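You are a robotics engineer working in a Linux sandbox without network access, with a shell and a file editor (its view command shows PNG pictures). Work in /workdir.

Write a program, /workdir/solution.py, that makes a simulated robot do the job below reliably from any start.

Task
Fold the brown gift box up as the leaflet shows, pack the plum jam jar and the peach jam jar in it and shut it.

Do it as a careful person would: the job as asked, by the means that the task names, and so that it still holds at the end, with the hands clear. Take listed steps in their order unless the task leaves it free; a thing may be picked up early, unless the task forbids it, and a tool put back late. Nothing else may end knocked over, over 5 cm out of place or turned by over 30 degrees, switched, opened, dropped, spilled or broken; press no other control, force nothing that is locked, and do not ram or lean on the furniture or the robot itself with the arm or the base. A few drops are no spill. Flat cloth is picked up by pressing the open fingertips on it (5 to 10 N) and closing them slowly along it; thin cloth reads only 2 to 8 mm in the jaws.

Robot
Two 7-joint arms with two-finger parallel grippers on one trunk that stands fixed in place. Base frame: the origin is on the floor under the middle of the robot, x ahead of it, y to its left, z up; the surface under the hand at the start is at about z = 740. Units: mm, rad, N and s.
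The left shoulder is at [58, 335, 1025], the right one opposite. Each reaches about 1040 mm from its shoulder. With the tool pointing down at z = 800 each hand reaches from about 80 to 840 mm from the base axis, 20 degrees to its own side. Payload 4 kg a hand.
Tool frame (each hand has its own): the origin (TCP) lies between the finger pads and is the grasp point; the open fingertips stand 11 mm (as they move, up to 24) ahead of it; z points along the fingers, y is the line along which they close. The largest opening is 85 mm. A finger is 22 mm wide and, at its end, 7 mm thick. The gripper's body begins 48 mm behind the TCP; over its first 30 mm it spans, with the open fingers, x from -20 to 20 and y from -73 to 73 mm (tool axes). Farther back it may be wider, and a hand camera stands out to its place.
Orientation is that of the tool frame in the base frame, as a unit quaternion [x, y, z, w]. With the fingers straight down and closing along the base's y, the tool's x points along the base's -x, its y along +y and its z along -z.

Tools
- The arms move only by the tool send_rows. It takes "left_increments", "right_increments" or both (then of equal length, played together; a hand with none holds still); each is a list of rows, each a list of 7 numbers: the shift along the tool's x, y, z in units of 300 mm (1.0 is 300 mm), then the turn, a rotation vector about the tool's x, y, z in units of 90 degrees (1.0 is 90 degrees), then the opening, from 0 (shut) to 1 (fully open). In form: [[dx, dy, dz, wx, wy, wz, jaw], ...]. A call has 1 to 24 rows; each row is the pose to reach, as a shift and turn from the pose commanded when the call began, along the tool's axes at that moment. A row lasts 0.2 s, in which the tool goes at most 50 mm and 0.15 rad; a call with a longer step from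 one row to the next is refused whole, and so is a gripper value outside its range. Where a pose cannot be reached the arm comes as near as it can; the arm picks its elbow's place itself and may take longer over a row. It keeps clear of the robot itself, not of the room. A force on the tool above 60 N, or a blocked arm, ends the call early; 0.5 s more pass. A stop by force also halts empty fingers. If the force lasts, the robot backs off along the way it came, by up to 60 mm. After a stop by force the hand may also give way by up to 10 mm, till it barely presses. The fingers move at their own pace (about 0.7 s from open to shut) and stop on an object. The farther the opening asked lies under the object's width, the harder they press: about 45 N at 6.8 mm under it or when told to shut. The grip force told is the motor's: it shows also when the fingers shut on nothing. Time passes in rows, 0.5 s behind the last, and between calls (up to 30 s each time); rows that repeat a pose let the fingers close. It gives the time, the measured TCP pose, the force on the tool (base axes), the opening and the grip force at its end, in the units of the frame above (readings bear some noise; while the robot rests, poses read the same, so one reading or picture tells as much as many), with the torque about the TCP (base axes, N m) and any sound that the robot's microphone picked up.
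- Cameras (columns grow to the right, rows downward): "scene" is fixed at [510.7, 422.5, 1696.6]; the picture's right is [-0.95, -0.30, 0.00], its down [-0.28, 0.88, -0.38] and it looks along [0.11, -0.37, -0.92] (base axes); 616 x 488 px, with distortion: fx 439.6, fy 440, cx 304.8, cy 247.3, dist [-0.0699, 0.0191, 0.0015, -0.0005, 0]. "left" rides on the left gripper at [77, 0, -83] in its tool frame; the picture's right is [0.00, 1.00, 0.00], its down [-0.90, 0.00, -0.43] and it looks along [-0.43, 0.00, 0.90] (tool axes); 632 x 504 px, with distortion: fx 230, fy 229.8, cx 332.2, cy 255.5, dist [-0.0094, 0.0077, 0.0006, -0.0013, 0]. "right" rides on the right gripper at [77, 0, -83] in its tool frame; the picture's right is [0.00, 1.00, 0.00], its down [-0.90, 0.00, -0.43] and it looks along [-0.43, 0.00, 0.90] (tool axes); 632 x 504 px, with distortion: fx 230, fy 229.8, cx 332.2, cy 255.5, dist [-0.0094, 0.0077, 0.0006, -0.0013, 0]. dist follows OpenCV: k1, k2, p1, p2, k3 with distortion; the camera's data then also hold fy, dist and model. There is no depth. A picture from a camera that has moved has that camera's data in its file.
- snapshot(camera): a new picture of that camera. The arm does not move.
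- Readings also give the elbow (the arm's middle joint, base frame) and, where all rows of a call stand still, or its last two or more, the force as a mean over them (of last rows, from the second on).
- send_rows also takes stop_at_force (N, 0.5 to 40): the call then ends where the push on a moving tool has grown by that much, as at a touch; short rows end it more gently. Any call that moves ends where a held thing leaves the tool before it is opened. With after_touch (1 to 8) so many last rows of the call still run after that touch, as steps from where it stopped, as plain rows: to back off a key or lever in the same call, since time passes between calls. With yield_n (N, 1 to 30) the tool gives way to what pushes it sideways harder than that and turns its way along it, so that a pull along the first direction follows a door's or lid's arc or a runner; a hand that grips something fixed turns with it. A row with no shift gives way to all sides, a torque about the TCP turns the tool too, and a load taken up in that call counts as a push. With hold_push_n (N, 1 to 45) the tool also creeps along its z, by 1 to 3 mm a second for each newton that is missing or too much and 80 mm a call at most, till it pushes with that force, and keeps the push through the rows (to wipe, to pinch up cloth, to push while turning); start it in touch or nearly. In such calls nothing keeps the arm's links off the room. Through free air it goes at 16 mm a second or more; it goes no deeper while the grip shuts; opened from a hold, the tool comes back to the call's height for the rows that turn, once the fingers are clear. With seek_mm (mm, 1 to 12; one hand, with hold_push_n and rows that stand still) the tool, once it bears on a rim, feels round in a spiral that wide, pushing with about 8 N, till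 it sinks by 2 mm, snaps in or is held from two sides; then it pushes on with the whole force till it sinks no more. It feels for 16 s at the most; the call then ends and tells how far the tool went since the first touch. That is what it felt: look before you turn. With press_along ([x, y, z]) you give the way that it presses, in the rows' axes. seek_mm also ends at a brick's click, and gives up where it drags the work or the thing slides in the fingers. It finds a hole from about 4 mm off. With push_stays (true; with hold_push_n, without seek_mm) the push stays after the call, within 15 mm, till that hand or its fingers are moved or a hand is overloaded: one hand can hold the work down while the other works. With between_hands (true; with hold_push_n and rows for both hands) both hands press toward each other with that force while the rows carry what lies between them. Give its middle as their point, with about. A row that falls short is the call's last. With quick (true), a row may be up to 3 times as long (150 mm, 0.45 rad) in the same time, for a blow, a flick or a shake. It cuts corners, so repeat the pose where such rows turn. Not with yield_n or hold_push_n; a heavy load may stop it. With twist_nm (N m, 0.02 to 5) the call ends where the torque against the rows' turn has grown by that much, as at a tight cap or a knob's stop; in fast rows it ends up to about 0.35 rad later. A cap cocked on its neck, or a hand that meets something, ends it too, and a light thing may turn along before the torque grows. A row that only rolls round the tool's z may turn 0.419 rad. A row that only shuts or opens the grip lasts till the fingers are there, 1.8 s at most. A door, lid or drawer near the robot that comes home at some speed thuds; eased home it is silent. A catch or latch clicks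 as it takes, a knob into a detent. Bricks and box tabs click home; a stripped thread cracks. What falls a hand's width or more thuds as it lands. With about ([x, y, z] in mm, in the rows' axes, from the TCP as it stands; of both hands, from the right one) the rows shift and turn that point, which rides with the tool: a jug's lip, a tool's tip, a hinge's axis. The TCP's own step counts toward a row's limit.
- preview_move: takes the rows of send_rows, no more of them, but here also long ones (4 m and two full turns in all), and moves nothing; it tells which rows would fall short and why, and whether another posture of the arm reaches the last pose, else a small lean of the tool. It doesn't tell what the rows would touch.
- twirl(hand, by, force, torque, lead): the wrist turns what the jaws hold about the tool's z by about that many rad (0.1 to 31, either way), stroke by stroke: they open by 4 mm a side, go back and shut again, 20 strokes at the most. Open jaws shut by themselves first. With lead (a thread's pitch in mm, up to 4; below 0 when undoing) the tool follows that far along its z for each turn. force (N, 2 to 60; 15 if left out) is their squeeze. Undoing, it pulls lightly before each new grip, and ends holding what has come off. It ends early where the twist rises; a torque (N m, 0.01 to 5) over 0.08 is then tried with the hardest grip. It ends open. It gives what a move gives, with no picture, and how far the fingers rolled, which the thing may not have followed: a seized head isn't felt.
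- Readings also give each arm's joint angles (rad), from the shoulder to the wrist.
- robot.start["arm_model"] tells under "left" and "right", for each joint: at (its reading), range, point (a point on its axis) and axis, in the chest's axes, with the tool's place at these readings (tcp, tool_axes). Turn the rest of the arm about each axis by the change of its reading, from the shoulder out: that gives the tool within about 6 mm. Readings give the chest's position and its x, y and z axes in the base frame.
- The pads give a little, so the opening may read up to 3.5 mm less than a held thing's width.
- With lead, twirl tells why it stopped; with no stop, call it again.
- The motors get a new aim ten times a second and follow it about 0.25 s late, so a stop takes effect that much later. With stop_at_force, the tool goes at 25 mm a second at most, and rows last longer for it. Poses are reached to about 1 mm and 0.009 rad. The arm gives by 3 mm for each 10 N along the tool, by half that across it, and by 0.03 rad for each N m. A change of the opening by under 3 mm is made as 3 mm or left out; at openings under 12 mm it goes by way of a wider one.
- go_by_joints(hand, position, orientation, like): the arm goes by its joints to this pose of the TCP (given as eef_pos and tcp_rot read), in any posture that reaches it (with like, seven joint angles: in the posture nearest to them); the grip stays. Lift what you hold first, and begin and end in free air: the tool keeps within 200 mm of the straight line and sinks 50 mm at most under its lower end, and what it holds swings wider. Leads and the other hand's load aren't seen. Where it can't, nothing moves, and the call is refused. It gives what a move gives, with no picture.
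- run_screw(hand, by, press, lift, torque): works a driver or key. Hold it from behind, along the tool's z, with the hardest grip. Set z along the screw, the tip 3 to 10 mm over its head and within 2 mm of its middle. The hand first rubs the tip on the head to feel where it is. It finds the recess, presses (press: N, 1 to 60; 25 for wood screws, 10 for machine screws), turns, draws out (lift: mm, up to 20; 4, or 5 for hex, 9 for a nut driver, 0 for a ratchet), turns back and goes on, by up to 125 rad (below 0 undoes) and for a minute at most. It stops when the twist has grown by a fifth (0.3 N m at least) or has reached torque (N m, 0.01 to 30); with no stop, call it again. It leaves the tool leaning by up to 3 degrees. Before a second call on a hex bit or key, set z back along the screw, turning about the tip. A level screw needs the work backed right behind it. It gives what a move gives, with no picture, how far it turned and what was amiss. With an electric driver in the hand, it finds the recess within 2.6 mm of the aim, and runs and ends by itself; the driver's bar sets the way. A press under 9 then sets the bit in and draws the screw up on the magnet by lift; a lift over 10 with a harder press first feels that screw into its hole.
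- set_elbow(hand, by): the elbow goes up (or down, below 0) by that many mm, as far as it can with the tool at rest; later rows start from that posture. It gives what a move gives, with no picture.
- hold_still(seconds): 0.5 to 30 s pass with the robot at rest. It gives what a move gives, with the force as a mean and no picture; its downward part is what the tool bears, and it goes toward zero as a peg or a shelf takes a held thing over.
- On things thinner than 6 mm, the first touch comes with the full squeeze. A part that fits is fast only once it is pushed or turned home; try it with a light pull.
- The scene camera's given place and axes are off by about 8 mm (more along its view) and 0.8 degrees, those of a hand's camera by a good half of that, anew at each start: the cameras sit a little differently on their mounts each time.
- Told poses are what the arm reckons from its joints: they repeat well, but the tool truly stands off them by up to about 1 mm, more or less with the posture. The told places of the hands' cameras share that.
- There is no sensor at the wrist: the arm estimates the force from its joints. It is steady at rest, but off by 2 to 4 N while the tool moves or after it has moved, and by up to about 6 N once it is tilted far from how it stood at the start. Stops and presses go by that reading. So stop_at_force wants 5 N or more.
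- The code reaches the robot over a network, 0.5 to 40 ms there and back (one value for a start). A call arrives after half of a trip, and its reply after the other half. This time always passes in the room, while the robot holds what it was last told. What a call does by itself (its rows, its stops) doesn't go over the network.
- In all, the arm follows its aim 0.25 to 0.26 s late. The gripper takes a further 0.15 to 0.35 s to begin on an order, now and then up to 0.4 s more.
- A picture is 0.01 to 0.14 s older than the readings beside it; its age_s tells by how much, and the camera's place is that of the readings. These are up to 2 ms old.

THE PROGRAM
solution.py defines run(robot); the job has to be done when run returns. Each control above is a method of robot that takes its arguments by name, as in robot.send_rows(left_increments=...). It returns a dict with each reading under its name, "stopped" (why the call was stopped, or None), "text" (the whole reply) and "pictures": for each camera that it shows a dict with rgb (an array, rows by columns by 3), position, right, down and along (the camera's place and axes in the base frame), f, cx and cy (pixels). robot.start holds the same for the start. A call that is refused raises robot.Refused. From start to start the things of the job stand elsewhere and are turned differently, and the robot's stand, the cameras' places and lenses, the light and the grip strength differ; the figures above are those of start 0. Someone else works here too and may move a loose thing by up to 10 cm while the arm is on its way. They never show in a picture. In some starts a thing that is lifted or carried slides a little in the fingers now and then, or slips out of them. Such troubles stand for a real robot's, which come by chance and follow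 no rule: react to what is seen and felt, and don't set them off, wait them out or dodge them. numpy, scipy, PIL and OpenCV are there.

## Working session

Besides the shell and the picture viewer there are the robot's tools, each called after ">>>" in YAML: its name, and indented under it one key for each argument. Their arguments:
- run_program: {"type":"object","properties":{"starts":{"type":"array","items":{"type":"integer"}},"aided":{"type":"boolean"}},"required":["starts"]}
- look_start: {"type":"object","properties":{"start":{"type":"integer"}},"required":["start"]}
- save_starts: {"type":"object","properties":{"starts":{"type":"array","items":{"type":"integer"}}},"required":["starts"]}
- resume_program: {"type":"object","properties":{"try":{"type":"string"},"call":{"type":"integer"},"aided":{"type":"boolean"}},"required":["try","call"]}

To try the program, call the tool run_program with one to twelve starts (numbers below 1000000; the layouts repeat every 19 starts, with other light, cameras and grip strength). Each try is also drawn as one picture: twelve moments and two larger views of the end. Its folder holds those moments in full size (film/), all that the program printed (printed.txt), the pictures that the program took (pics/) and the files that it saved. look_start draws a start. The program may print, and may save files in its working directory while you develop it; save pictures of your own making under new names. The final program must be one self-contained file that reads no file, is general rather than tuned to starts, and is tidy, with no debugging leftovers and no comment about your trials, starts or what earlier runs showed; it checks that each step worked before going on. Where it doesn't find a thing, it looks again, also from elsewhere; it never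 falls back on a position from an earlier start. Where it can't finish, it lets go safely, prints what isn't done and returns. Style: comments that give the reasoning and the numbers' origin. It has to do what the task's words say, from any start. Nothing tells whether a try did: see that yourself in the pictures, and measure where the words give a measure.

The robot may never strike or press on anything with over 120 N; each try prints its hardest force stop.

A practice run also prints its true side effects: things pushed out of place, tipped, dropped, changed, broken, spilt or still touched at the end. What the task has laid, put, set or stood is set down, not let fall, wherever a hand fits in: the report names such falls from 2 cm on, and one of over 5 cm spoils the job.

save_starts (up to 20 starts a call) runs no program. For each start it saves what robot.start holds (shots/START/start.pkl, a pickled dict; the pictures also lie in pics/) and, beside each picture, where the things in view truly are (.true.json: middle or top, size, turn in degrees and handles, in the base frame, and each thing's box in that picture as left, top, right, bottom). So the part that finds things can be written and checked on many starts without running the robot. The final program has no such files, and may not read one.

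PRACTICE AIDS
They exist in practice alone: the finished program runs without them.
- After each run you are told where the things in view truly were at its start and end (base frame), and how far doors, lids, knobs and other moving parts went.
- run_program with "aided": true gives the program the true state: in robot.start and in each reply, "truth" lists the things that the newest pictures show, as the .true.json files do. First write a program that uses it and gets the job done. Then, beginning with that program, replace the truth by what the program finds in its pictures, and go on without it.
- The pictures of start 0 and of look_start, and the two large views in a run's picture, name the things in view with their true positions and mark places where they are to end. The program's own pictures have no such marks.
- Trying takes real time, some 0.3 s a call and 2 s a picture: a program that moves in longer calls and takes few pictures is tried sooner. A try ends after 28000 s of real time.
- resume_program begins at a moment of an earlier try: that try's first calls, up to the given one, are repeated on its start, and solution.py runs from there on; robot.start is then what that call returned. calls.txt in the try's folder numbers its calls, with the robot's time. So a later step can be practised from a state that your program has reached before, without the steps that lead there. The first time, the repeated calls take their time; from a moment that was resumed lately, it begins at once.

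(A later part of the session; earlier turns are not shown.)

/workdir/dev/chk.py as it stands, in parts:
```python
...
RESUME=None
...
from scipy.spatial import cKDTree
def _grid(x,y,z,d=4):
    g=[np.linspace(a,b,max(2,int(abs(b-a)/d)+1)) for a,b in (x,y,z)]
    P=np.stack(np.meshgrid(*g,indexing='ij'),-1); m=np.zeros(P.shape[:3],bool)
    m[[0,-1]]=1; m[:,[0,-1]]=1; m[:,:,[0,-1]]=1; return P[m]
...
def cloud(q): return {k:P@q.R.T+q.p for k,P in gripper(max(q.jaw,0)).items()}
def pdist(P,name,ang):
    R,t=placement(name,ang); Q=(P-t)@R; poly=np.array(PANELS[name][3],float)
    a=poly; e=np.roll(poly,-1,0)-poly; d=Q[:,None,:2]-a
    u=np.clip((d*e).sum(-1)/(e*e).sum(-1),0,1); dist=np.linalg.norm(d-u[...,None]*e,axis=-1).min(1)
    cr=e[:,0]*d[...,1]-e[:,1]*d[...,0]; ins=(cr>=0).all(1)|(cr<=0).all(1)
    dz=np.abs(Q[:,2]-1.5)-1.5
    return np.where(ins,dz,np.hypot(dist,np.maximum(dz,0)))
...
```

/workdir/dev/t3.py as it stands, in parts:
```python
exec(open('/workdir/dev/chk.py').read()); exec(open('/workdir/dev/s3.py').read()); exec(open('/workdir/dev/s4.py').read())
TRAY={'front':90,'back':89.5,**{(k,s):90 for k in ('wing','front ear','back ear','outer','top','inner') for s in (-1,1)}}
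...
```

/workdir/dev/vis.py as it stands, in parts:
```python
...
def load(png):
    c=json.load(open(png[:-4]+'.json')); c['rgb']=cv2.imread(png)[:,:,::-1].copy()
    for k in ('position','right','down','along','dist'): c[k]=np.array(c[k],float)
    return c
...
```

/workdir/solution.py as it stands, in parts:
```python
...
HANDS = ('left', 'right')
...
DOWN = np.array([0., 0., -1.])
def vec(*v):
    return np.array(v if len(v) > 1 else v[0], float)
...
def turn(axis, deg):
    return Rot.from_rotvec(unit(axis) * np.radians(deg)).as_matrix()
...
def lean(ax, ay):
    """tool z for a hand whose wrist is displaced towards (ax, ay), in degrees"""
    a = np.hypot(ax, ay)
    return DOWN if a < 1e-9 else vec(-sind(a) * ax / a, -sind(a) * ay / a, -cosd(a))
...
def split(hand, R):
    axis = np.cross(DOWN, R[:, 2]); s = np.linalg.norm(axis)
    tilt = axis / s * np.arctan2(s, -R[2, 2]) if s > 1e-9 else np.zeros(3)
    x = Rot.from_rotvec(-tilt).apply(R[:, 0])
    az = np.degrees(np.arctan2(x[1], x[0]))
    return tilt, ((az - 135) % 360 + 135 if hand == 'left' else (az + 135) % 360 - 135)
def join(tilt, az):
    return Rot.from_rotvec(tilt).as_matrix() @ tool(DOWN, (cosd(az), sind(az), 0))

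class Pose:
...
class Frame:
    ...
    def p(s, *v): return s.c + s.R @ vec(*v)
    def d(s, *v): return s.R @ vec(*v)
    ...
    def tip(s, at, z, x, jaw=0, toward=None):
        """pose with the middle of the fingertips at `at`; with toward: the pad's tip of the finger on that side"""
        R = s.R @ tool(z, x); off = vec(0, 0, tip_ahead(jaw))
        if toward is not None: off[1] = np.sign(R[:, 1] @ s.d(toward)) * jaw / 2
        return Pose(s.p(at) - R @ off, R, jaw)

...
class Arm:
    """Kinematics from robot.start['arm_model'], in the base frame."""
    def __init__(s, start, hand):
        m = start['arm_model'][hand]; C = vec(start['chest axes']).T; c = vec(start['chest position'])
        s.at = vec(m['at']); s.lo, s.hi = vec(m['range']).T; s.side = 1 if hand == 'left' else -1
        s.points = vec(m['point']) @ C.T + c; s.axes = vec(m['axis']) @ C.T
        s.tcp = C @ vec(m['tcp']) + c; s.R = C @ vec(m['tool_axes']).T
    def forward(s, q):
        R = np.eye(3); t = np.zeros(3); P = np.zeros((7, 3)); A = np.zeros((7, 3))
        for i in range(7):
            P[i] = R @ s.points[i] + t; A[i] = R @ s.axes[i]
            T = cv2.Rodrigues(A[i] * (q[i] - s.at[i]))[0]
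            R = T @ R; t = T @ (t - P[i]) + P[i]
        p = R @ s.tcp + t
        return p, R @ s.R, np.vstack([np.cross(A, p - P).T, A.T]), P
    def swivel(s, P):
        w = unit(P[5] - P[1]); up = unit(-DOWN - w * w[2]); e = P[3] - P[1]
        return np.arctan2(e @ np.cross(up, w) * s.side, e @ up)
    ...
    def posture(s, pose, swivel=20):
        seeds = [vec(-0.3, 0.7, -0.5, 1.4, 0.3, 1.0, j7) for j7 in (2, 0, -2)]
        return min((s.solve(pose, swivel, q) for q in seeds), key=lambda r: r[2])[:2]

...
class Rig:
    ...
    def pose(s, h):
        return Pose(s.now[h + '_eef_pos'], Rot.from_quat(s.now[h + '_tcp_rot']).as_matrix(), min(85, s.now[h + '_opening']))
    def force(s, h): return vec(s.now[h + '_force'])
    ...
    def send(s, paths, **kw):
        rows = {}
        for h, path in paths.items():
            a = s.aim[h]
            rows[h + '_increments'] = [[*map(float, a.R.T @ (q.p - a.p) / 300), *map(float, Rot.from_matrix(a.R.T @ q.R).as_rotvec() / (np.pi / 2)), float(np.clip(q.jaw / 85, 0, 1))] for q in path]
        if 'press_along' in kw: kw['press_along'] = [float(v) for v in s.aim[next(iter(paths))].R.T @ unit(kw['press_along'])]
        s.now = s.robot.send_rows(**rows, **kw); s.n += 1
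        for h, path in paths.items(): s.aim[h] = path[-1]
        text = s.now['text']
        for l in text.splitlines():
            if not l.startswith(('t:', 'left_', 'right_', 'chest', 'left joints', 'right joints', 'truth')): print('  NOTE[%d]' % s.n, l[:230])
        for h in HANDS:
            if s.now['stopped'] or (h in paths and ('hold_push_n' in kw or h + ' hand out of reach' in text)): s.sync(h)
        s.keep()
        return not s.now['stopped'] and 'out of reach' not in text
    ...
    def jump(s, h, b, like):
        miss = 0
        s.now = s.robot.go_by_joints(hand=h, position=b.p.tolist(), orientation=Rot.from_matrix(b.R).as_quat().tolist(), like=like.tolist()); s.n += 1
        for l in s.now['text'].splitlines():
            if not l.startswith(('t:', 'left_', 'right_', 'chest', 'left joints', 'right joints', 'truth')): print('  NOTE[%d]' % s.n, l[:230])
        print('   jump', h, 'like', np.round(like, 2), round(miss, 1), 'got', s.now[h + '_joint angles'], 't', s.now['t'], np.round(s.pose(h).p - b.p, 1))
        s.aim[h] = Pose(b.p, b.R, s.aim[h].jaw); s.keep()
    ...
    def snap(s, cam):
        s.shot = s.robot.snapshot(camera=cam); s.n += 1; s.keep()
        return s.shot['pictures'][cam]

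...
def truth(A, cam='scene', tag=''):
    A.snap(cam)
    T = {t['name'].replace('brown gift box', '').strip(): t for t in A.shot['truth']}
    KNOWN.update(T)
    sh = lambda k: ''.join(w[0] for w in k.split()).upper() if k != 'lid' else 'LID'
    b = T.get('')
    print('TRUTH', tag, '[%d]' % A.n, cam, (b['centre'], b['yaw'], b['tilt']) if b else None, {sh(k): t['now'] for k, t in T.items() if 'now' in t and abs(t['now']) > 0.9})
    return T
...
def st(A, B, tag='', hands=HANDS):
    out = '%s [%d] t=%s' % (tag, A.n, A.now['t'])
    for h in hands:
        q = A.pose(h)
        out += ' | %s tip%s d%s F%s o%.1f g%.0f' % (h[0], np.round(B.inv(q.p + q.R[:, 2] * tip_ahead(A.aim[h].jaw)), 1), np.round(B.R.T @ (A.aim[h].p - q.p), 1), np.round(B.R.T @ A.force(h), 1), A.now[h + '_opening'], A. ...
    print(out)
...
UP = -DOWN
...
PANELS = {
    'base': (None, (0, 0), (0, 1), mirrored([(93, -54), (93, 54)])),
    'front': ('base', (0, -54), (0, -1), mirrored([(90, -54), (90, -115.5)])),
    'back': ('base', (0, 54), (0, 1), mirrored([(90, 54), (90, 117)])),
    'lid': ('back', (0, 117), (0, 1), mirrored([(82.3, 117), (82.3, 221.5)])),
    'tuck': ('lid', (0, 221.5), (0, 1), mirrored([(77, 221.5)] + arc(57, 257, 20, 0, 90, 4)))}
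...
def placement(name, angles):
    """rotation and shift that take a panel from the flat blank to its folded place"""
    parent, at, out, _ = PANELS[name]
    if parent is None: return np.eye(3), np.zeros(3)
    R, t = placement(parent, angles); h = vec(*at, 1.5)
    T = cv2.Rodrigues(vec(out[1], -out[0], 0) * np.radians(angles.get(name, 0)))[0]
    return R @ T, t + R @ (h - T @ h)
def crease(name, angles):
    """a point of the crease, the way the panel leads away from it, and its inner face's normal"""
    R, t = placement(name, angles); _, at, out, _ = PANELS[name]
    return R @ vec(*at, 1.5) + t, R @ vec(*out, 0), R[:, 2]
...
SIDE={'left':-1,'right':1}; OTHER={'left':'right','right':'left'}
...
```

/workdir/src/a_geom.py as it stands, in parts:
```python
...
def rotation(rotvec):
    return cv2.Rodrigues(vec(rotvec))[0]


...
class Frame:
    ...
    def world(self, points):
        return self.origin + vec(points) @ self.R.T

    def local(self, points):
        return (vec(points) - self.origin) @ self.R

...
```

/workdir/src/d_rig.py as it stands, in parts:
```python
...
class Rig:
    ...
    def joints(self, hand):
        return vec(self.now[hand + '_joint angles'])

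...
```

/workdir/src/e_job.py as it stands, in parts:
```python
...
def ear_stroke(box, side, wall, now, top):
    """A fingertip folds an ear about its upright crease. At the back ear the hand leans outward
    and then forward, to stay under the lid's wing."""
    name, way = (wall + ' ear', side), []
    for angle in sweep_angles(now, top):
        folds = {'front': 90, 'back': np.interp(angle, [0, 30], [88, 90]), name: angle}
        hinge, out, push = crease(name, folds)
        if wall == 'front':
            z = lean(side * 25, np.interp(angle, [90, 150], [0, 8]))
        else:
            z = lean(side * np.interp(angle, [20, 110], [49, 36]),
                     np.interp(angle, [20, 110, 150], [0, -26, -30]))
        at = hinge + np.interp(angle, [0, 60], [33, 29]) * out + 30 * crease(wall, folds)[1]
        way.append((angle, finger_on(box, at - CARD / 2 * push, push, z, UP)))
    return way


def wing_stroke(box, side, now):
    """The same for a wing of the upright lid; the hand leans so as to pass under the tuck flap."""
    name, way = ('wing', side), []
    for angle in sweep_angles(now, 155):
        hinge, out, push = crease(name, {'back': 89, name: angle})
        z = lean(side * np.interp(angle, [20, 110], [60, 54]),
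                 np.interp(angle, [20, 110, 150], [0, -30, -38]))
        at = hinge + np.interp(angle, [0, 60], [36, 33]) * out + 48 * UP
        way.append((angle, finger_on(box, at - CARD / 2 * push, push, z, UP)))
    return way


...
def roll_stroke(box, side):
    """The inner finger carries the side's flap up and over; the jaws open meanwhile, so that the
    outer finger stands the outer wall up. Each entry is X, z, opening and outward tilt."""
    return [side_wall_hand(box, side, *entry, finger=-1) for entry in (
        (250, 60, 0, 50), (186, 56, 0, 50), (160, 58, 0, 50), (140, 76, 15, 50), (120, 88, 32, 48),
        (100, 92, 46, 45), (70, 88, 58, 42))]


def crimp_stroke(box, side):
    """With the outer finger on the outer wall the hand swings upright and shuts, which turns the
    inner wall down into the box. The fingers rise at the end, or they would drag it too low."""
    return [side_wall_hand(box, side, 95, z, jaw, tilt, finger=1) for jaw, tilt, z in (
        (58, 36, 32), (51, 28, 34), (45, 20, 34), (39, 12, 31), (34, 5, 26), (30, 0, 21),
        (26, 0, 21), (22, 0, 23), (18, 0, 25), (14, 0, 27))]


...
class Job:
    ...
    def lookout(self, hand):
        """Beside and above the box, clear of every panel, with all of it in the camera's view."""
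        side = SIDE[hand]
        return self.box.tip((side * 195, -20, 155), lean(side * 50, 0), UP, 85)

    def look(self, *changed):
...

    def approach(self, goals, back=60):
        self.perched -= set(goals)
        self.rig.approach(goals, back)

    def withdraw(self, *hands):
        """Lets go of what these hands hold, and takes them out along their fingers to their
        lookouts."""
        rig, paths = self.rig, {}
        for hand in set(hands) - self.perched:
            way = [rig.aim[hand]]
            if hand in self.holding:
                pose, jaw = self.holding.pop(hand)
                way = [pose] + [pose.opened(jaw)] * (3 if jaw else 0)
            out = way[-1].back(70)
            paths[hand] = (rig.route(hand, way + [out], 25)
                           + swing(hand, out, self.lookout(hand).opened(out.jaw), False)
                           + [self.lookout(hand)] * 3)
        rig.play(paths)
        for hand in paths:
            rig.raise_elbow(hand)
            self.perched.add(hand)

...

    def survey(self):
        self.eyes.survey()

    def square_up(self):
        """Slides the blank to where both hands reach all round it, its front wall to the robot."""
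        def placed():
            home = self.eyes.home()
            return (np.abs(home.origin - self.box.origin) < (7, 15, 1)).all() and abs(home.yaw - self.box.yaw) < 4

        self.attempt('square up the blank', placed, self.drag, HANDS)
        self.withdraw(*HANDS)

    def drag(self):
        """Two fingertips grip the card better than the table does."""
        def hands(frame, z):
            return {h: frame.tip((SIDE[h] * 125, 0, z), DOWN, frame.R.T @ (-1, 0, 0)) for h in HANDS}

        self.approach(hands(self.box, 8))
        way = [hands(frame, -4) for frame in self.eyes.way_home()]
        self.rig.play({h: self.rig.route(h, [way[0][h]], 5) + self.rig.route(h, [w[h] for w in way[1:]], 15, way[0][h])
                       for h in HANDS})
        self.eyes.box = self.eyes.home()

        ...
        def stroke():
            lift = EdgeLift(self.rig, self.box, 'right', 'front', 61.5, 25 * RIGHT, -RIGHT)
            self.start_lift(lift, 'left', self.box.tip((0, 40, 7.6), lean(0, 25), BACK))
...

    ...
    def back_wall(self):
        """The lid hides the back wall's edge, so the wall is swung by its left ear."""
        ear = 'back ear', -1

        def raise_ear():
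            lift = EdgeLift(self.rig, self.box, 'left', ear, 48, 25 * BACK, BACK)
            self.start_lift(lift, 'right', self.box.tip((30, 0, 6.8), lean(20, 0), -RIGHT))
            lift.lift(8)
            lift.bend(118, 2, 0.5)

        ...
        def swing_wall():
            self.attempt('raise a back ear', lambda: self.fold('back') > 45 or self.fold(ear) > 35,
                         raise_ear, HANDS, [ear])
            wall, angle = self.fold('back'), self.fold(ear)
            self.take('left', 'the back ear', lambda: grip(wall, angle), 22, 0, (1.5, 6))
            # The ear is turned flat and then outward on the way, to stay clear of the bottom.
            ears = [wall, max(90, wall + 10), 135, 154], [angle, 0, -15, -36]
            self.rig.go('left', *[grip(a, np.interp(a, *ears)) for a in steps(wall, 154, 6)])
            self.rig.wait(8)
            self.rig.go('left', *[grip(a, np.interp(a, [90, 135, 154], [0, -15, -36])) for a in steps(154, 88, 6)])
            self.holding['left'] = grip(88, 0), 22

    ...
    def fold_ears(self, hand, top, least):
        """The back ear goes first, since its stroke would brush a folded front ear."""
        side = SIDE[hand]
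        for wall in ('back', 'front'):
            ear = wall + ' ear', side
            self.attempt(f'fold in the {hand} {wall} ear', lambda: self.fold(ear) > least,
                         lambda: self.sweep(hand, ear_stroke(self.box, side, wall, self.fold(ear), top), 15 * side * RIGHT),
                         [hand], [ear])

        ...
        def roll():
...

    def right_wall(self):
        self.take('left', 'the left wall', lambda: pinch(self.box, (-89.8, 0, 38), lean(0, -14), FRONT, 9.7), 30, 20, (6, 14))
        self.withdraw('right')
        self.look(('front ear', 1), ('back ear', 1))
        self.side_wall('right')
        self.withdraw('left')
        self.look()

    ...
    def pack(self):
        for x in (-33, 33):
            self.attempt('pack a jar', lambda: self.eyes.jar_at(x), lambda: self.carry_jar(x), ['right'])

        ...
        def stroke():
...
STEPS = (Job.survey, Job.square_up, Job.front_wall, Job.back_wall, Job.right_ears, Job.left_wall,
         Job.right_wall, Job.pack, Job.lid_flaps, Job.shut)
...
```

```bash
cd /workdir/src
python3 - <<'E'
s=open('e_job.py').read()
s=s.replace('''        side = SIDE[hand]
        return self.box.tip((side * 195, -20, 155), lean(side * 50, 0), UP, 85)
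''','''        side, box = SIDE[hand], self.box
        frame = Frame(*box.origin[:2], np.clip(box.yaw, -102, -78))
        return frame.tip((side * 195, -20, 155), lean(side * 50, 0), UP, 85)
''')
s=s.replace('''    def survey(self):
        self.eyes.survey()
''','''    def survey(self):
        """Finds the things from high up, then looks at the blank again with the hands turned
        round: views from several sides also tell how the cameras sit on their mounts."""
        room = Frame(500, 50)
        self.approach({h: room.tip((SIDE[h] * 380, 0, 250), lean(SIDE[h] * 35, 0), UP, 85) for h in HANDS}, back=0)
        self.eyes.survey()
        near = Frame(*self.box.origin[:2])
        self.approach({h: near.tip((SIDE[h] * 150, -10, 190), lean(SIDE[h] * 22, -14), BACK, 85) for h in HANDS}, back=0)
        self.eyes.calibrate()
''')
s=s.replace('''            return {h: frame.tip((SIDE[h] * 125, 0, z), DOWN, frame.R.T @ (-1, 0, 0)) for h in HANDS}
''','''            spots = {h: Frame(*frame.world(SIDE[h] * 125 * RIGHT)[:2]) for h in HANDS}
            return {h: spots[h].tip((0, 0, z), lean(SIDE[h] * 10, 0), UP) for h in HANDS}
''')
s=s.replace("self.approach(hands(self.box, 8))","self.approach(hands(self.box, 10))").replace("way = [hands(frame, -4) for","way = [hands(frame, -2) for")
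open('e_job.py','w').write(s)
E
cat > z_dev.py <<'E'

# ======== development aids
import pickle, json, time, os
np.set_printoptions(suppress=True, linewidth=220, precision=1)
NAMES = {'front wall': 'front', 'back wall': 'back', 'lid': 'lid', 'tuck flap': 'tuck'}
for _h, _s in SIDE.items():
    NAMES.update({_h + ' front ear': ('front ear', _s), _h + ' back ear': ('back ear', _s), _h + ' lid wing': ('wing', _s),
                  _h + ' outer wall': ('outer', _s), _h + ' wall top': ('top', _s), _h + ' inner wall': ('inner', _s)})
def short(n): return n.upper()[:3] if isinstance(n, str) else 'lr'[n[1] > 0] + ''.join(w[0] for w in n[0].split()).upper()
def show(folds): return ' '.join('%s=%.0f' % (short(n), a) for n, a in folds.items() if abs(a) > 2.5)
def true_state(truths, folds):
    T = {t['name'].replace('brown gift box', '').strip(): t for L in truths for t in L}
    seen = {NAMES[k]: t['now'] for k, t in T.items() if k in NAMES}
    folds = {**folds, **seen}; P = []; Q = []
    for k, t in T.items():
        if k in NAMES and NAMES[k] in ('front', 'back', ('outer', 1), ('outer', -1), ('inner', 1), ('inner', -1)):
            n = NAMES[k]
            if n[0] == 'inner' and abs(folds.get(('outer', n[1]), 0)) > 5: continue
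            P.append(crease(n, folds)[0][:2]); Q.append(t['pivot'][:2])
    box = None
    if '' in T:
        b = T['']; P.append((0, 0)); Q.append(b['centre'][:2]); P = vec(P); Q = vec(Q); p = P - P.mean(0); q = Q - Q.mean(0); w = (p ** 2).sum()
        y2 = np.degrees(np.arctan2((p[:, 0] * q[:, 1] - p[:, 1] * q[:, 0]).sum(), (p * q).sum()))
        yaw = (y2 * w + b['yaw'] * 3300) / (w + 3300)
        box = Frame(*(Q.mean(0) - turn(UP, yaw)[:2, :2] @ P.mean(0)), yaw)
    jars = {k: vec(t['centre']) for k, t in T.items() if 'jar' in k and 'goal' not in k}
    return box, seen, jars
LAYOUT = [(523,163,390,815),(499,26,345,770),(539,201,340,785),(572,196,400,875),(482,148,355,755),(602,122,390,850),(532,122,335,805),(561,184,410,890),(462,11,355,840),(558,132,365,850),(415,189,245,705),(610,213,410,845),(551,-33,410,920),(517,136,360,815),(496,129,345,810),(559,3,410,885),(502,161,340,815),(518,139,345,815),(558,70,330,770)]
class Spy:
    """counts calls, keeps every picture with the readings"""
    def __init__(s, robot): s.robot = robot; s.start = robot.start; s.Refused = robot.Refused; s.n = 0; s.last = robot.start; s.shots = []
    def __getattr__(s, name):
        f = getattr(s.robot, name)
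        def call(**kw):
            r = f(**kw); s.n += 1; s.last = r
            if name == 'snapshot': s.shots.append({k: v for k, v in r.items() if k != 'text'})
            for l in r['text'].splitlines():
                if not l.startswith(('t:', 'left_', 'right_', 'chest', 'left joints', 'right joints', 'truth')): print('   NOTE[%d]' % s.n, l[:200])
            if name == 'go_by_joints': print('   jump[%d]' % s.n, kw['hand'], np.round(kw['like'], 2).tolist(), 't', r['t'])
            TRACE.append((s.n, name, r['t'], {k: r[k] for k in r if k.startswith(('left_', 'right_'))}))
            return r
        return call
TRACE = []
class TrueEyes:
    def __init__(s, robot, rig):
        s.robot, s.rig = robot, rig; s.folds = {n: 0. for n in PANELS if n != 'base'}; s.jars = {}; s.box = None
    def take(s, cams, tag, changed=()):
        s.robot.shots = []
        for c in cams: s.robot.snapshot(camera=c)
        shots = s.robot.shots + ([{k: v for k, v in s.robot.start.items() if k != 'text'}] if tag == 'survey' else [])
        prior = (s.box and (*s.box.origin[:2], s.box.yaw), dict(s.folds))
        box, seen, jars = true_state([r['truth'] for r in shots[::-1]], s.folds)
        s.box = box or s.box; s.folds.update(seen); s.jars.update(jars)
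        pickle.dump(dict(shots=shots, tag=tag, changed=changed, prior=prior, box=(*s.box.origin[:2], s.box.yaw), folds=dict(s.folds), seen=seen, jars=dict(s.jars)), open('look_%03d.pkl' % s.robot.n, 'wb'))
        print('  look[%d] t=%.0f %s (%.1f %.1f %.1f) %s | unseen %s | sw %s' % (s.robot.n, s.robot.last['t'], ''.join(c[0] for c in cams), *s.box.origin[:2], s.box.yaw, show(s.folds), [short(n) for n in changed if n not in seen], [round(s.rig.arms[h].swivel(s.rig.joints(h))) for h in HANDS]))
    def survey(s):
        s.take(['left', 'right', 'scene'], 'survey')
        s.edge, s.foot = min(LAYOUT, key=lambda l: np.hypot(*(s.box.origin[:2] - l[:2])))[2:]
    def calibrate(s): s.take(HANDS, 'calibrate')
    def look(s, hands, changed): s.take(hands, 'look', changed)
    def home(s):
        x = min(max(490, s.edge + 140), s.foot - 290, 530)
        return Frame(x if x >= s.edge + 135 else min(x, s.edge + 98), 230, -88)
    def way_home(s):
        a, b = s.box, s.home(); A, B = vec(*a.origin[:2], a.yaw), vec(*b.origin[:2], b.yaw)
        return [Frame(*(A + (B - A) * (f, min(1, 2 * f), f))) for f in np.linspace(0, 1, 17)]
    def jar_at(s, x): return any(np.linalg.norm(s.box.local(c)[:2] - (x, 0)) < 25 for c in s.jars.values())
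    def next_jar(s):
        if s.rig.aim['right'].jaw < 80: s.take(['right'], 'jar')
        return min((c for c in s.jars.values() if np.abs(s.box.local(c)[:2]).max() > 90), key=lambda c: -c[1])[:2]
if STUB: Eyes = TrueEyes

def run(robot):
    spy = Spy(robot); first = 0
    if RESUME:
        import base64
        state = pickle.loads(base64.b64decode(RESUME)); spy.start = {**state['start'], **robot.start}
    job = Job(spy)
    def pack(o):
        if isinstance(o, Pose): return ('Pose', o.p, o.R, o.jaw)
        if isinstance(o, Frame): return ('Frame', *o.origin[:2], o.yaw)
        if isinstance(o, dict): return {k: pack(v) for k, v in o.items()}
        if isinstance(o, (list, tuple)): return type(o)(pack(v) for v in o)
        return o
    def unpack(o):
        if isinstance(o, tuple) and o and isinstance(o[0], str) and o[0] in ('Pose', 'Frame'): return {'Pose': Pose, 'Frame': Frame}[o[0]](*o[1:])
        if isinstance(o, dict): return {k: unpack(v) for k, v in o.items()}
        if isinstance(o, (list, tuple)): return type(o)(unpack(v) for v in o)
        return o
    if RESUME:
        first = state['step']; spy.n = state['n']; job.rig.aim = unpack(state['aim']); job.holding = unpack(state['holding']); job.perched = state['perched']; job.eyes.__dict__.update(unpack(state['eyes']))
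    try:
        for k, step in list(enumerate(STEPS))[first:LAST]:
            print('STEP', k, step.__name__, '[%d] t=%s' % (spy.n, spy.last['t']))
            pickle.dump(dict(step=k, n=spy.n, aim=pack(job.rig.aim), holding=pack(job.holding), perched=job.perched, start={k: spy.start[k] for k in ('arm_model', 'chest axes', 'chest position')},
                             eyes=pack({k: v for k, v in job.eyes.__dict__.items() if k not in ('robot', 'rig', 'views')})), open('state_%d.pkl' % k, 'wb'))
            step(job)
        print('DONE', spy.last['t'], 'clicks', job.rig.clicks)
    except (Stuck, Missed) as why:
        print('FAILED', repr(why), '[%d]' % spy.n)
    finally:
        pickle.dump(TRACE, open('trace.pkl', 'wb'))
E
cat > /workdir/dev/b.py <<'E'
#!/usr/bin/env python3
# b.py [-s (stub eyes)] [-r run step] [-l last] [-f final] [-x extra]
import argparse,glob,base64,pickle,os
ap=argparse.ArgumentParser(); ap.add_argument('-s',action='store_true'); ap.add_argument('-f',action='store_true'); ap.add_argument('-r',nargs=2); ap.add_argument('-l',type=int,default=99); ap.add_argument('-x'); ap.add_argument('-o',default='/workdir/solution.py')
a=ap.parse_args(); res=None
if a.r:
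    f=glob.glob('/workdir/runs/%s*/state_%s.pkl'%tuple(a.r))[0]; raw=open(f,'rb').read(); res=base64.b64encode(raw).decode(); print(f,'call',pickle.loads(raw)['n'])
src=''.join(open(f).read() for f in sorted(glob.glob('/workdir/src/[a-e]_*.py')))
if not a.f: src+='\nSTUB=%r; LAST=%d; RESUME=%r\n'%(a.s,a.l,res)+open('/workdir/src/z_dev.py').read()+(open(a.x).read() if a.x else '')
open(a.o,'w').write(src)
E
cat > /workdir/dev/mock.py <<'E'
# kinematic mock: runs the program's flow, checks reach and clearance of every row
import sys,os,subprocess,pickle,inspect
subprocess.run(['python3','/workdir/dev/b.py','-s','-o','/tmp/mock_sol.py']); exec(open('/tmp/mock_sol.py').read())
from scipy.spatial import cKDTree
src=open('/workdir/dev/chk.py').read(); exec(src[src.index('def _grid'):src.index('def pdist')])
import functools
_g=gripper
@functools.lru_cache(None)
def gripper(jaw): return {k:P[::3] for k,P in _g(jaw).items()}
def cloud(q): return {k:P@q.R.T+q.p for k,P in gripper(round(max(q.jaw,3))).items()}
def pdist(P,name,ang):
    R,t=placement(name,ang); Q=(P-t)@R; poly=np.array(PANELS[name][3],float)
    dz=np.abs(Q[:,2]-1.5)-1.5; k=(dz<15)&(Q[:,:2]>poly.min(0)-15).all(1)&(Q[:,:2]<poly.max(0)+15).all(1)
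    if not k.any(): return 99
    Q=Q[k]; dz=dz[k]; a=poly; e=np.roll(poly,-1,0)-poly; d=Q[:,None,:2]-a
    u=np.clip((d*e).sum(-1)/(e*e).sum(-1),0,1); dist=np.linalg.norm(d-u[...,None]*e,axis=-1).min(1)
    cr=e[:,0]*d[...,1]-e[:,1]*d[...,0]; ins=(cr>=0).all(1)|(cr<=0).all(1)
    return np.where(ins,dz,np.hypot(dist,np.maximum(dz,0))).min()
START=pickle.load(open('/workdir/shots/3/start.pkl','rb'))
X0,Y0,YAW0,HX,HYAW,CLEAR=[float(v) for v in sys.argv[1:7]]
REST={'front':80,'back':88,'tuck':82,'lid':90,'front ear':88,'back ear':88,'wing':88,'outer':90,'top':93,'inner':87}
class Mock:
    class Refused(Exception): pass
    def __init__(s):
        s.start=dict(START); s.arm={h:Arm(START,h) for h in HANDS}; s.q={h:vec(START[h+'_joint angles']) for h in HANDS}; s.t=0
        s.P={h:Pose(START[h+'_eef_pos'],Rotation.from_quat(START[h+'_tcp_rot']).as_matrix(),85) for h in HANDS}; s.width=3
    def reply(s):
        r={'t':round(s.t,1),'text':'','stopped':None}
        for h in HANDS:
            r[h+'_eef_pos']=s.P[h].p; r[h+'_tcp_rot']=Rotation.from_matrix(s.P[h].R).as_quat(); r[h+'_joint angles']=s.q[h]; r[h+'_force']=[0,0,0]
            names=[f.function for f in inspect.stack(0)]
            r[h+'_opening']=max(s.P[h].jaw,48 if 'carry_jar' in names else 9 if 'right_wall' in names else 3)
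        return r
    def send_rows(s,**kw):
        names=[f.function for f in inspect.stack(0)][3:]; names=[n for n in names if n not in ('send','play','go','attempt','<lambda>','run','<module>','call')][::-1]
        A=dict(s.P); n=len(kw.get('left_increments') or kw['right_increments']); assert n<=24; s.t+=0.2*n+0.5; worst={}
        def bad(k,v,i):
            if k not in worst or v<worst[k][0]: worst[k]=(round(v,1),i)
        for i in range(n):
            for h in HANDS:
                if h+'_increments' not in kw: continue
                r=vec(kw[h+'_increments'][i]); a=A[h]; p=Pose(a.p+a.R@r[:3]*300,a.R@rotation(r[3:6]*np.pi/2),r[6]*85); o=s.P[h]
                rv=Rotation.from_matrix(o.R.T@p.R).as_rotvec(); d=np.linalg.norm(p.p-o.p)
                assert d<=50 and (np.linalg.norm(rv)<=0.15 or (d<1e-3 and np.linalg.norm(rv[:2])<1e-4 and abs(rv[2])<0.419)),(names,d,rv)
                s.P[h]=p
                if d>0.5 or np.linalg.norm(rv)>0.01:
                    arm=s.arm[h]; s.q[h]=arm.posture(p,20,s.q[h]); f=arm.forward(s.q[h]); miss=np.linalg.norm(f[0]-p.p)+300*np.linalg.norm(Rotation.from_matrix(f[1].T@p.R).as_rotvec())
                    if miss>1: bad(h[0]+' MISS',-miss,i)
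                    m=np.minimum(s.q[h]-arm.low,arm.high-s.q[h]); 
                    if m.min()<0.2: bad(h[0]+' j%d'%(m.argmin()+1),m.min()*10,i)
                    if s.q[h][5]<0.25: bad(h[0]+' wrist',s.q[h][5]*10,i)
                    if CLEAR and (names[-1] in ('approach','withdraw') or 'carry_jar' in names):
                        for k,P in cloud(p).items():
                            Q=EYES.box.local(P)
                            if Q[:,2].min()<10 and k[0]!='f': bad(h[0]+k+'/table',Q[:,2].min(),i)
                            for nme in PANELS:
                                dd=pdist(Q,nme,EYES.folds)
                                if dd<(10 if k[0]!='f' else 4): bad(h[0]+':'+k+'/'+short(nme),dd,i)
            if CLEAR:
                a,b=[np.vstack(list(cloud(s.P[h]).values())) for h in HANDS]; dd=cKDTree(a).query(b,distance_upper_bound=25)[0].min()
                if dd<25: bad('other',dd,i)
        if worst: print('    ','>'.join(names),n,worst)
        return s.reply()
    def hold_still(s,seconds): s.t+=seconds; return s.reply()
    def go_by_joints(s,**kw): return s.reply()
class Eyes(TrueEyes):
    def __init__(s,*a):
        global EYES; TrueEyes.__init__(s,*a); EYES=s; s.box=Frame(X0,Y0,YAW0); s.packed=[]
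    def survey(s): pass
    def calibrate(s): pass
    def home(s): return Frame(HX,230,HYAW)
    def look(s,hands,changed): pass
    def jar_at(s,x): return x in s.packed
    def next_jar(s): return (650,-180) if s.packed else (400,-60)
_w=Job.attempt
def attempt(self,what,done,stroke,hands,changed=(),tries=3):
    def st():
        stroke()
        for n in changed: EYES.folds[n]=REST[n if isinstance(n,str) else n[0]]
        if 'raise a back' in what: EYES.folds['back ear',-1]=65
        if 'back wall' in what: EYES.folds['back ear',-1]=5
        if 'ear' in what and 'right' in what and EYES.folds['outer',-1]<45: EYES.folds[changed[0]]=75
        if 'jar' in what: EYES.packed.append(33 if EYES.packed else -33)
    _w(self,what,done,st,hands,changed,tries)
Job.attempt=attempt
os.chdir('/tmp'); run(Mock())
E
cd /workdir; time python3 dev/mock.py 572 196 -90 490 -92 1 2>&1 | cut -c1-330
```

```text
STEP 0 survey [0] t=0.0
STEP 1 square_up [2] t=6.2
STEP 2 front_wall [5] t=16.7
     front_wall>st>stroke>start_lift>approach>approach 17 {'r:f+/FRO': (np.float64(3.1), 12), 'l:f+/BAS': (np.float64(2.6), 16), 'l:f+/BAC': (np.float64(3.8), 16), 'l:f-/BAS': (np.float64(2.6), 16), 'l:f-/BAC': (np.float64(3.8), 16)}
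     front_wall>st>stroke>bend 10 {'other': (np.float64(2.6), 9)}
     front_wall>st>stroke>bend 8 {'other': (np.float64(5.7), 0)}
     front_wall>withdraw 20 {'l:f+/BAS': (np.float64(-0.2), 0), 'l:f+/BAC': (np.float64(3.8), 0), 'l:f-/BAS': (np.float64(-0.2), 0), 'l:f-/BAC': (np.float64(3.8), 0)}
STEP 3 back_wall [12] t=40.7
     back_wall>st>swing_wall>st>raise_ear>start_lift>approach>approach 16 {'r:f+/BAS': (np.float64(2.7), 9), 'r:f-/BAS': (np.float64(2.7), 9), 'l:f+/lBE': (np.float64(3.1), 15)}
     back_wall>st>swing_wall>withdraw 19 {'r:f+/BAS': (np.float64(-1.4), 0), 'r:f-/BAS': (np.float64(-1.5), 0), 'r:link/FRO': (np.float64(5.5), 0)}
     back_wall>st>swing_wall>take>approach>approach 14 {'l j6': (np.float64(1.3), 9)}
     back_wall>st>swing_wall 24 {'l j7': (np.float64(1.0), 19)}
     back_wall>st>swing_wall 5 {'l j7': (np.float64(1.0), 0)}
     back_wall>st>swing_wall 15 {'l j7': (np.float64(1.0), 0)}
STEP 4 right_ears [27] t=83.9
     right_ears>fold_ears>st>sweep 12 {'r j7': (np.float64(1.0), 6)}
     right_ears>fold_ears>st>sweep 6 {'r j7': (np.float64(1.0), 1)}
     right_ears>fold_ears>withdraw 12 {'r j7': (np.float64(1.0), 1)}
     right_ears>take>approach>approach 18 {'r j7': (np.float64(1.0), 2), 'r wrist': (np.float64(1.1), 7)}
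     right_ears>withdraw 14 {'l:f+/FRO': (np.float64(-1.4), 0), 'l:link/FRO': (np.float64(5.8), 0)}
STEP 5 left_wall [44] t=130.4
     left_wall>side_wall>st>roll>fold_ears>st>sweep 13 {'l j7': (np.float64(1.0), 12)}
     left_wall>side_wall>st>roll>fold_ears>st>sweep 7 {'l j7': (np.float64(1.5), 1)}
     left_wall>side_wall>st>roll 20 {'l wrist': (np.float64(2.0), 17)}
     left_wall>side_wall>press_home>approach>approach 17 {'l j7': (np.float64(1.0), 2), 'l:f+/lO': (np.float64(2.9), 16), 'l:f+/lT': (np.float64(0.1), 16), 'l:f+/lI': (np.float64(1.8), 16), 'l:f-/lT': (np.float64(0.8), 16), 'l:f-/lI': (np.float64(1.7), 16)}
     left_wall>side_wall>withdraw 20 {'l j7': (np.float64(1.0), 5)}
STEP 6 right_wall [67] t=195.6
     right_wall>take>approach>approach 17 {'l j7': (np.float64(1.0), 2)}
     right_wall>withdraw 24 {'r:f-/rFE': (np.float64(1.0), 0), 'r:f-/rBE': (np.float64(0.3), 0), 'r:link/rFE': (np.float64(0.3), 0), 'r wrist': (np.float64(1.2), 12), 'r j7': (np.float64(1.0), 13)}
     right_wall>side_wall>st>roll>fold_ears>st>sweep 8 {'r j7': (np.float64(1.0), 1), 'r j5': (np.float64(1.0), 7)}
     right_wall>side_wall>st>roll>fold_ears>st>sweep 7 {'r j7': (np.float64(1.0), 1)}
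     right_wall>side_wall>st>roll>fold_ears>withdraw 12 {'r j7': (np.float64(1.0), 1)}
     right_wall>side_wall>st>roll 7 {'l j7': (np.float64(1.0), 4)}
     right_wall>side_wall>st>roll 7 {'l j7': (np.float64(1.0), 1)}
     right_wall>side_wall>st>roll 20 {'r wrist': (np.float64(-9.1), 19), 'r j5': (np.float64(1.0), 12)}
     right_wall>side_wall>st>roll 10 {'r wrist': (np.float64(-9.1), 0)}
     right_wall>side_wall>st>roll 6 {'r wrist': (np.float64(-10.2), 5)}
     right_wall>side_wall>withdraw 20 {'r wrist': (np.float64(-11.6), 3), 'r j5': (np.float64(1.0), 8), 'r j7': (np.float64(1.0), 13), 'r MISS': (np.float64(-32.9), 16)}
   jump[91] right [-0.44, 1.44, -1.66, 2.02, -1.56, -0.73, 2.95] t 258.5
     right_wall>side_wall>press_home>approach>approach 17 {'r j7': (np.float64(1.0), 2), 'r:f+/rT': (np.float64(0.8), 16), 'r:f+/rI': (np.float64(1.7), 16), 'r:f-/rO': (np.float64(2.9), 16), 'r:f-/rT': (np.float64(0.1), 16), 'r:f-/rI': (np.float64(1.8), 16)}
     right_wall>side_wall>withdraw 20 {'r:f+/rO': (np.float64(2.8), 1), 'r:f+/rT': (np.float64(1.2), 1), 'r:f+/rI': (np.float64(3.9), 1), 'r:f-/rO': (np.float64(2.7), 1), 'r:f-/rT': (np.float64(1.3), 1), 'r j7': (np.float64(1.0), 9)}
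     right_wall>withdraw 23 {'l:f+/lFE': (np.float64(-1.2), 0), 'l:f+/lBE': (np.float64(-1.2), 0), 'l:f+/lO': (np.float64(0.0), 0), 'l:f+/lT': (np.float64(-1.5), 0), 'l:f+/lI': (np.float64(3.5), 0), 'l:f-/lFE': (np.float64(1.8), 0), 'l:f-/lBE': (np.float64(1.8), 0), 'l:f-/lO': (np.float64(3.2), 0), 'l:f-/lT': (np.float64(-1.4), 
STEP 7 pack [96] t=274.9
     pack>st>carry_jar>approach>approach 14 {'r j7': (np.float64(1.0), 2)}
     pack>st>carry_jar 5 {'r:link/lO': (np.float64(7.2), 0), 'r:link/lT': (np.float64(2.3), 0), 'r:link/lI': (np.float64(3.2), 0)}
     pack>withdraw 20 {'r j7': (np.float64(1.0), 9)}
     pack>st>carry_jar>approach>approach 14 {'r j7': (np.float64(1.0), 2)}
     pack>st>carry_jar 5 {'r:link/rO': (np.float64(6.7), 0), 'r:link/rT': (np.float64(2.6), 0), 'r:link/rI': (np.float64(2.9), 0)}
     pack>withdraw 20 {'r j7': (np.float64(1.0), 9)}
STEP 8 lid_flaps [110] t=310.3
     lid_flaps>take>approach>approach 8 {'r:body/rW': (np.float64(9.0), 7)}
     lid_flaps>st>sweep>approach>approach 15 {'l:f+/TUC': (np.float64(-0.1), 8), 'l:f-/TUC': (np.float64(-0.1), 8)}
     lid_flaps>fold_wing>st>sweep>approach>approach 8 {'l:link/lW': (np.float64(4.3), 7)}
     lid_flaps>fold_wing>st>sweep 14 {'l j7': (np.float64(1.3), 13)}
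     lid_flaps>fold_wing>st>sweep 7 {'l j7': (np.float64(1.9), 1)}
     lid_flaps>withdraw 14 {'r:f+/LID': (np.float64(-0.9), 0), 'r:f+/rW': (np.float64(-0.7), 0), 'r:f-/LID': (np.float64(2.1), 0), 'r:f-/rW': (np.float64(2.3), 0), 'r:link/rW': (np.float64(-0.7), 0), 'r:body/rW': (np.float64(9.0), 0)}
     lid_flaps>take>approach>approach 16 {'l:link/lW': (np.float64(2.2), 15)}
     lid_flaps>fold_wing>st>sweep>approach>approach 8 {'r:link/rW': (np.float64(4.6), 7)}
     lid_flaps>fold_wing>st>sweep 14 {'r j7': (np.float64(1.0), 7)}
     lid_flaps>fold_wing>st>sweep 7 {'r j7': (np.float64(1.0), 1)}
     lid_flaps>fold_wing>withdraw 11 {'r j7': (np.float64(1.0), 1)}
     lid_flaps>withdraw 22 {'l:f+/TUC': (np.float64(0.5), 0), 'l:f-/TUC': (np.float64(-1.4), 0), 'l:link/lW': (np.float64(7.0), 0)}
STEP 9 shut [133] t=378.7
DONE 400.3 clicks 0
real	0m40.920s
user	0m39.702s
sys	0m0.143s
```

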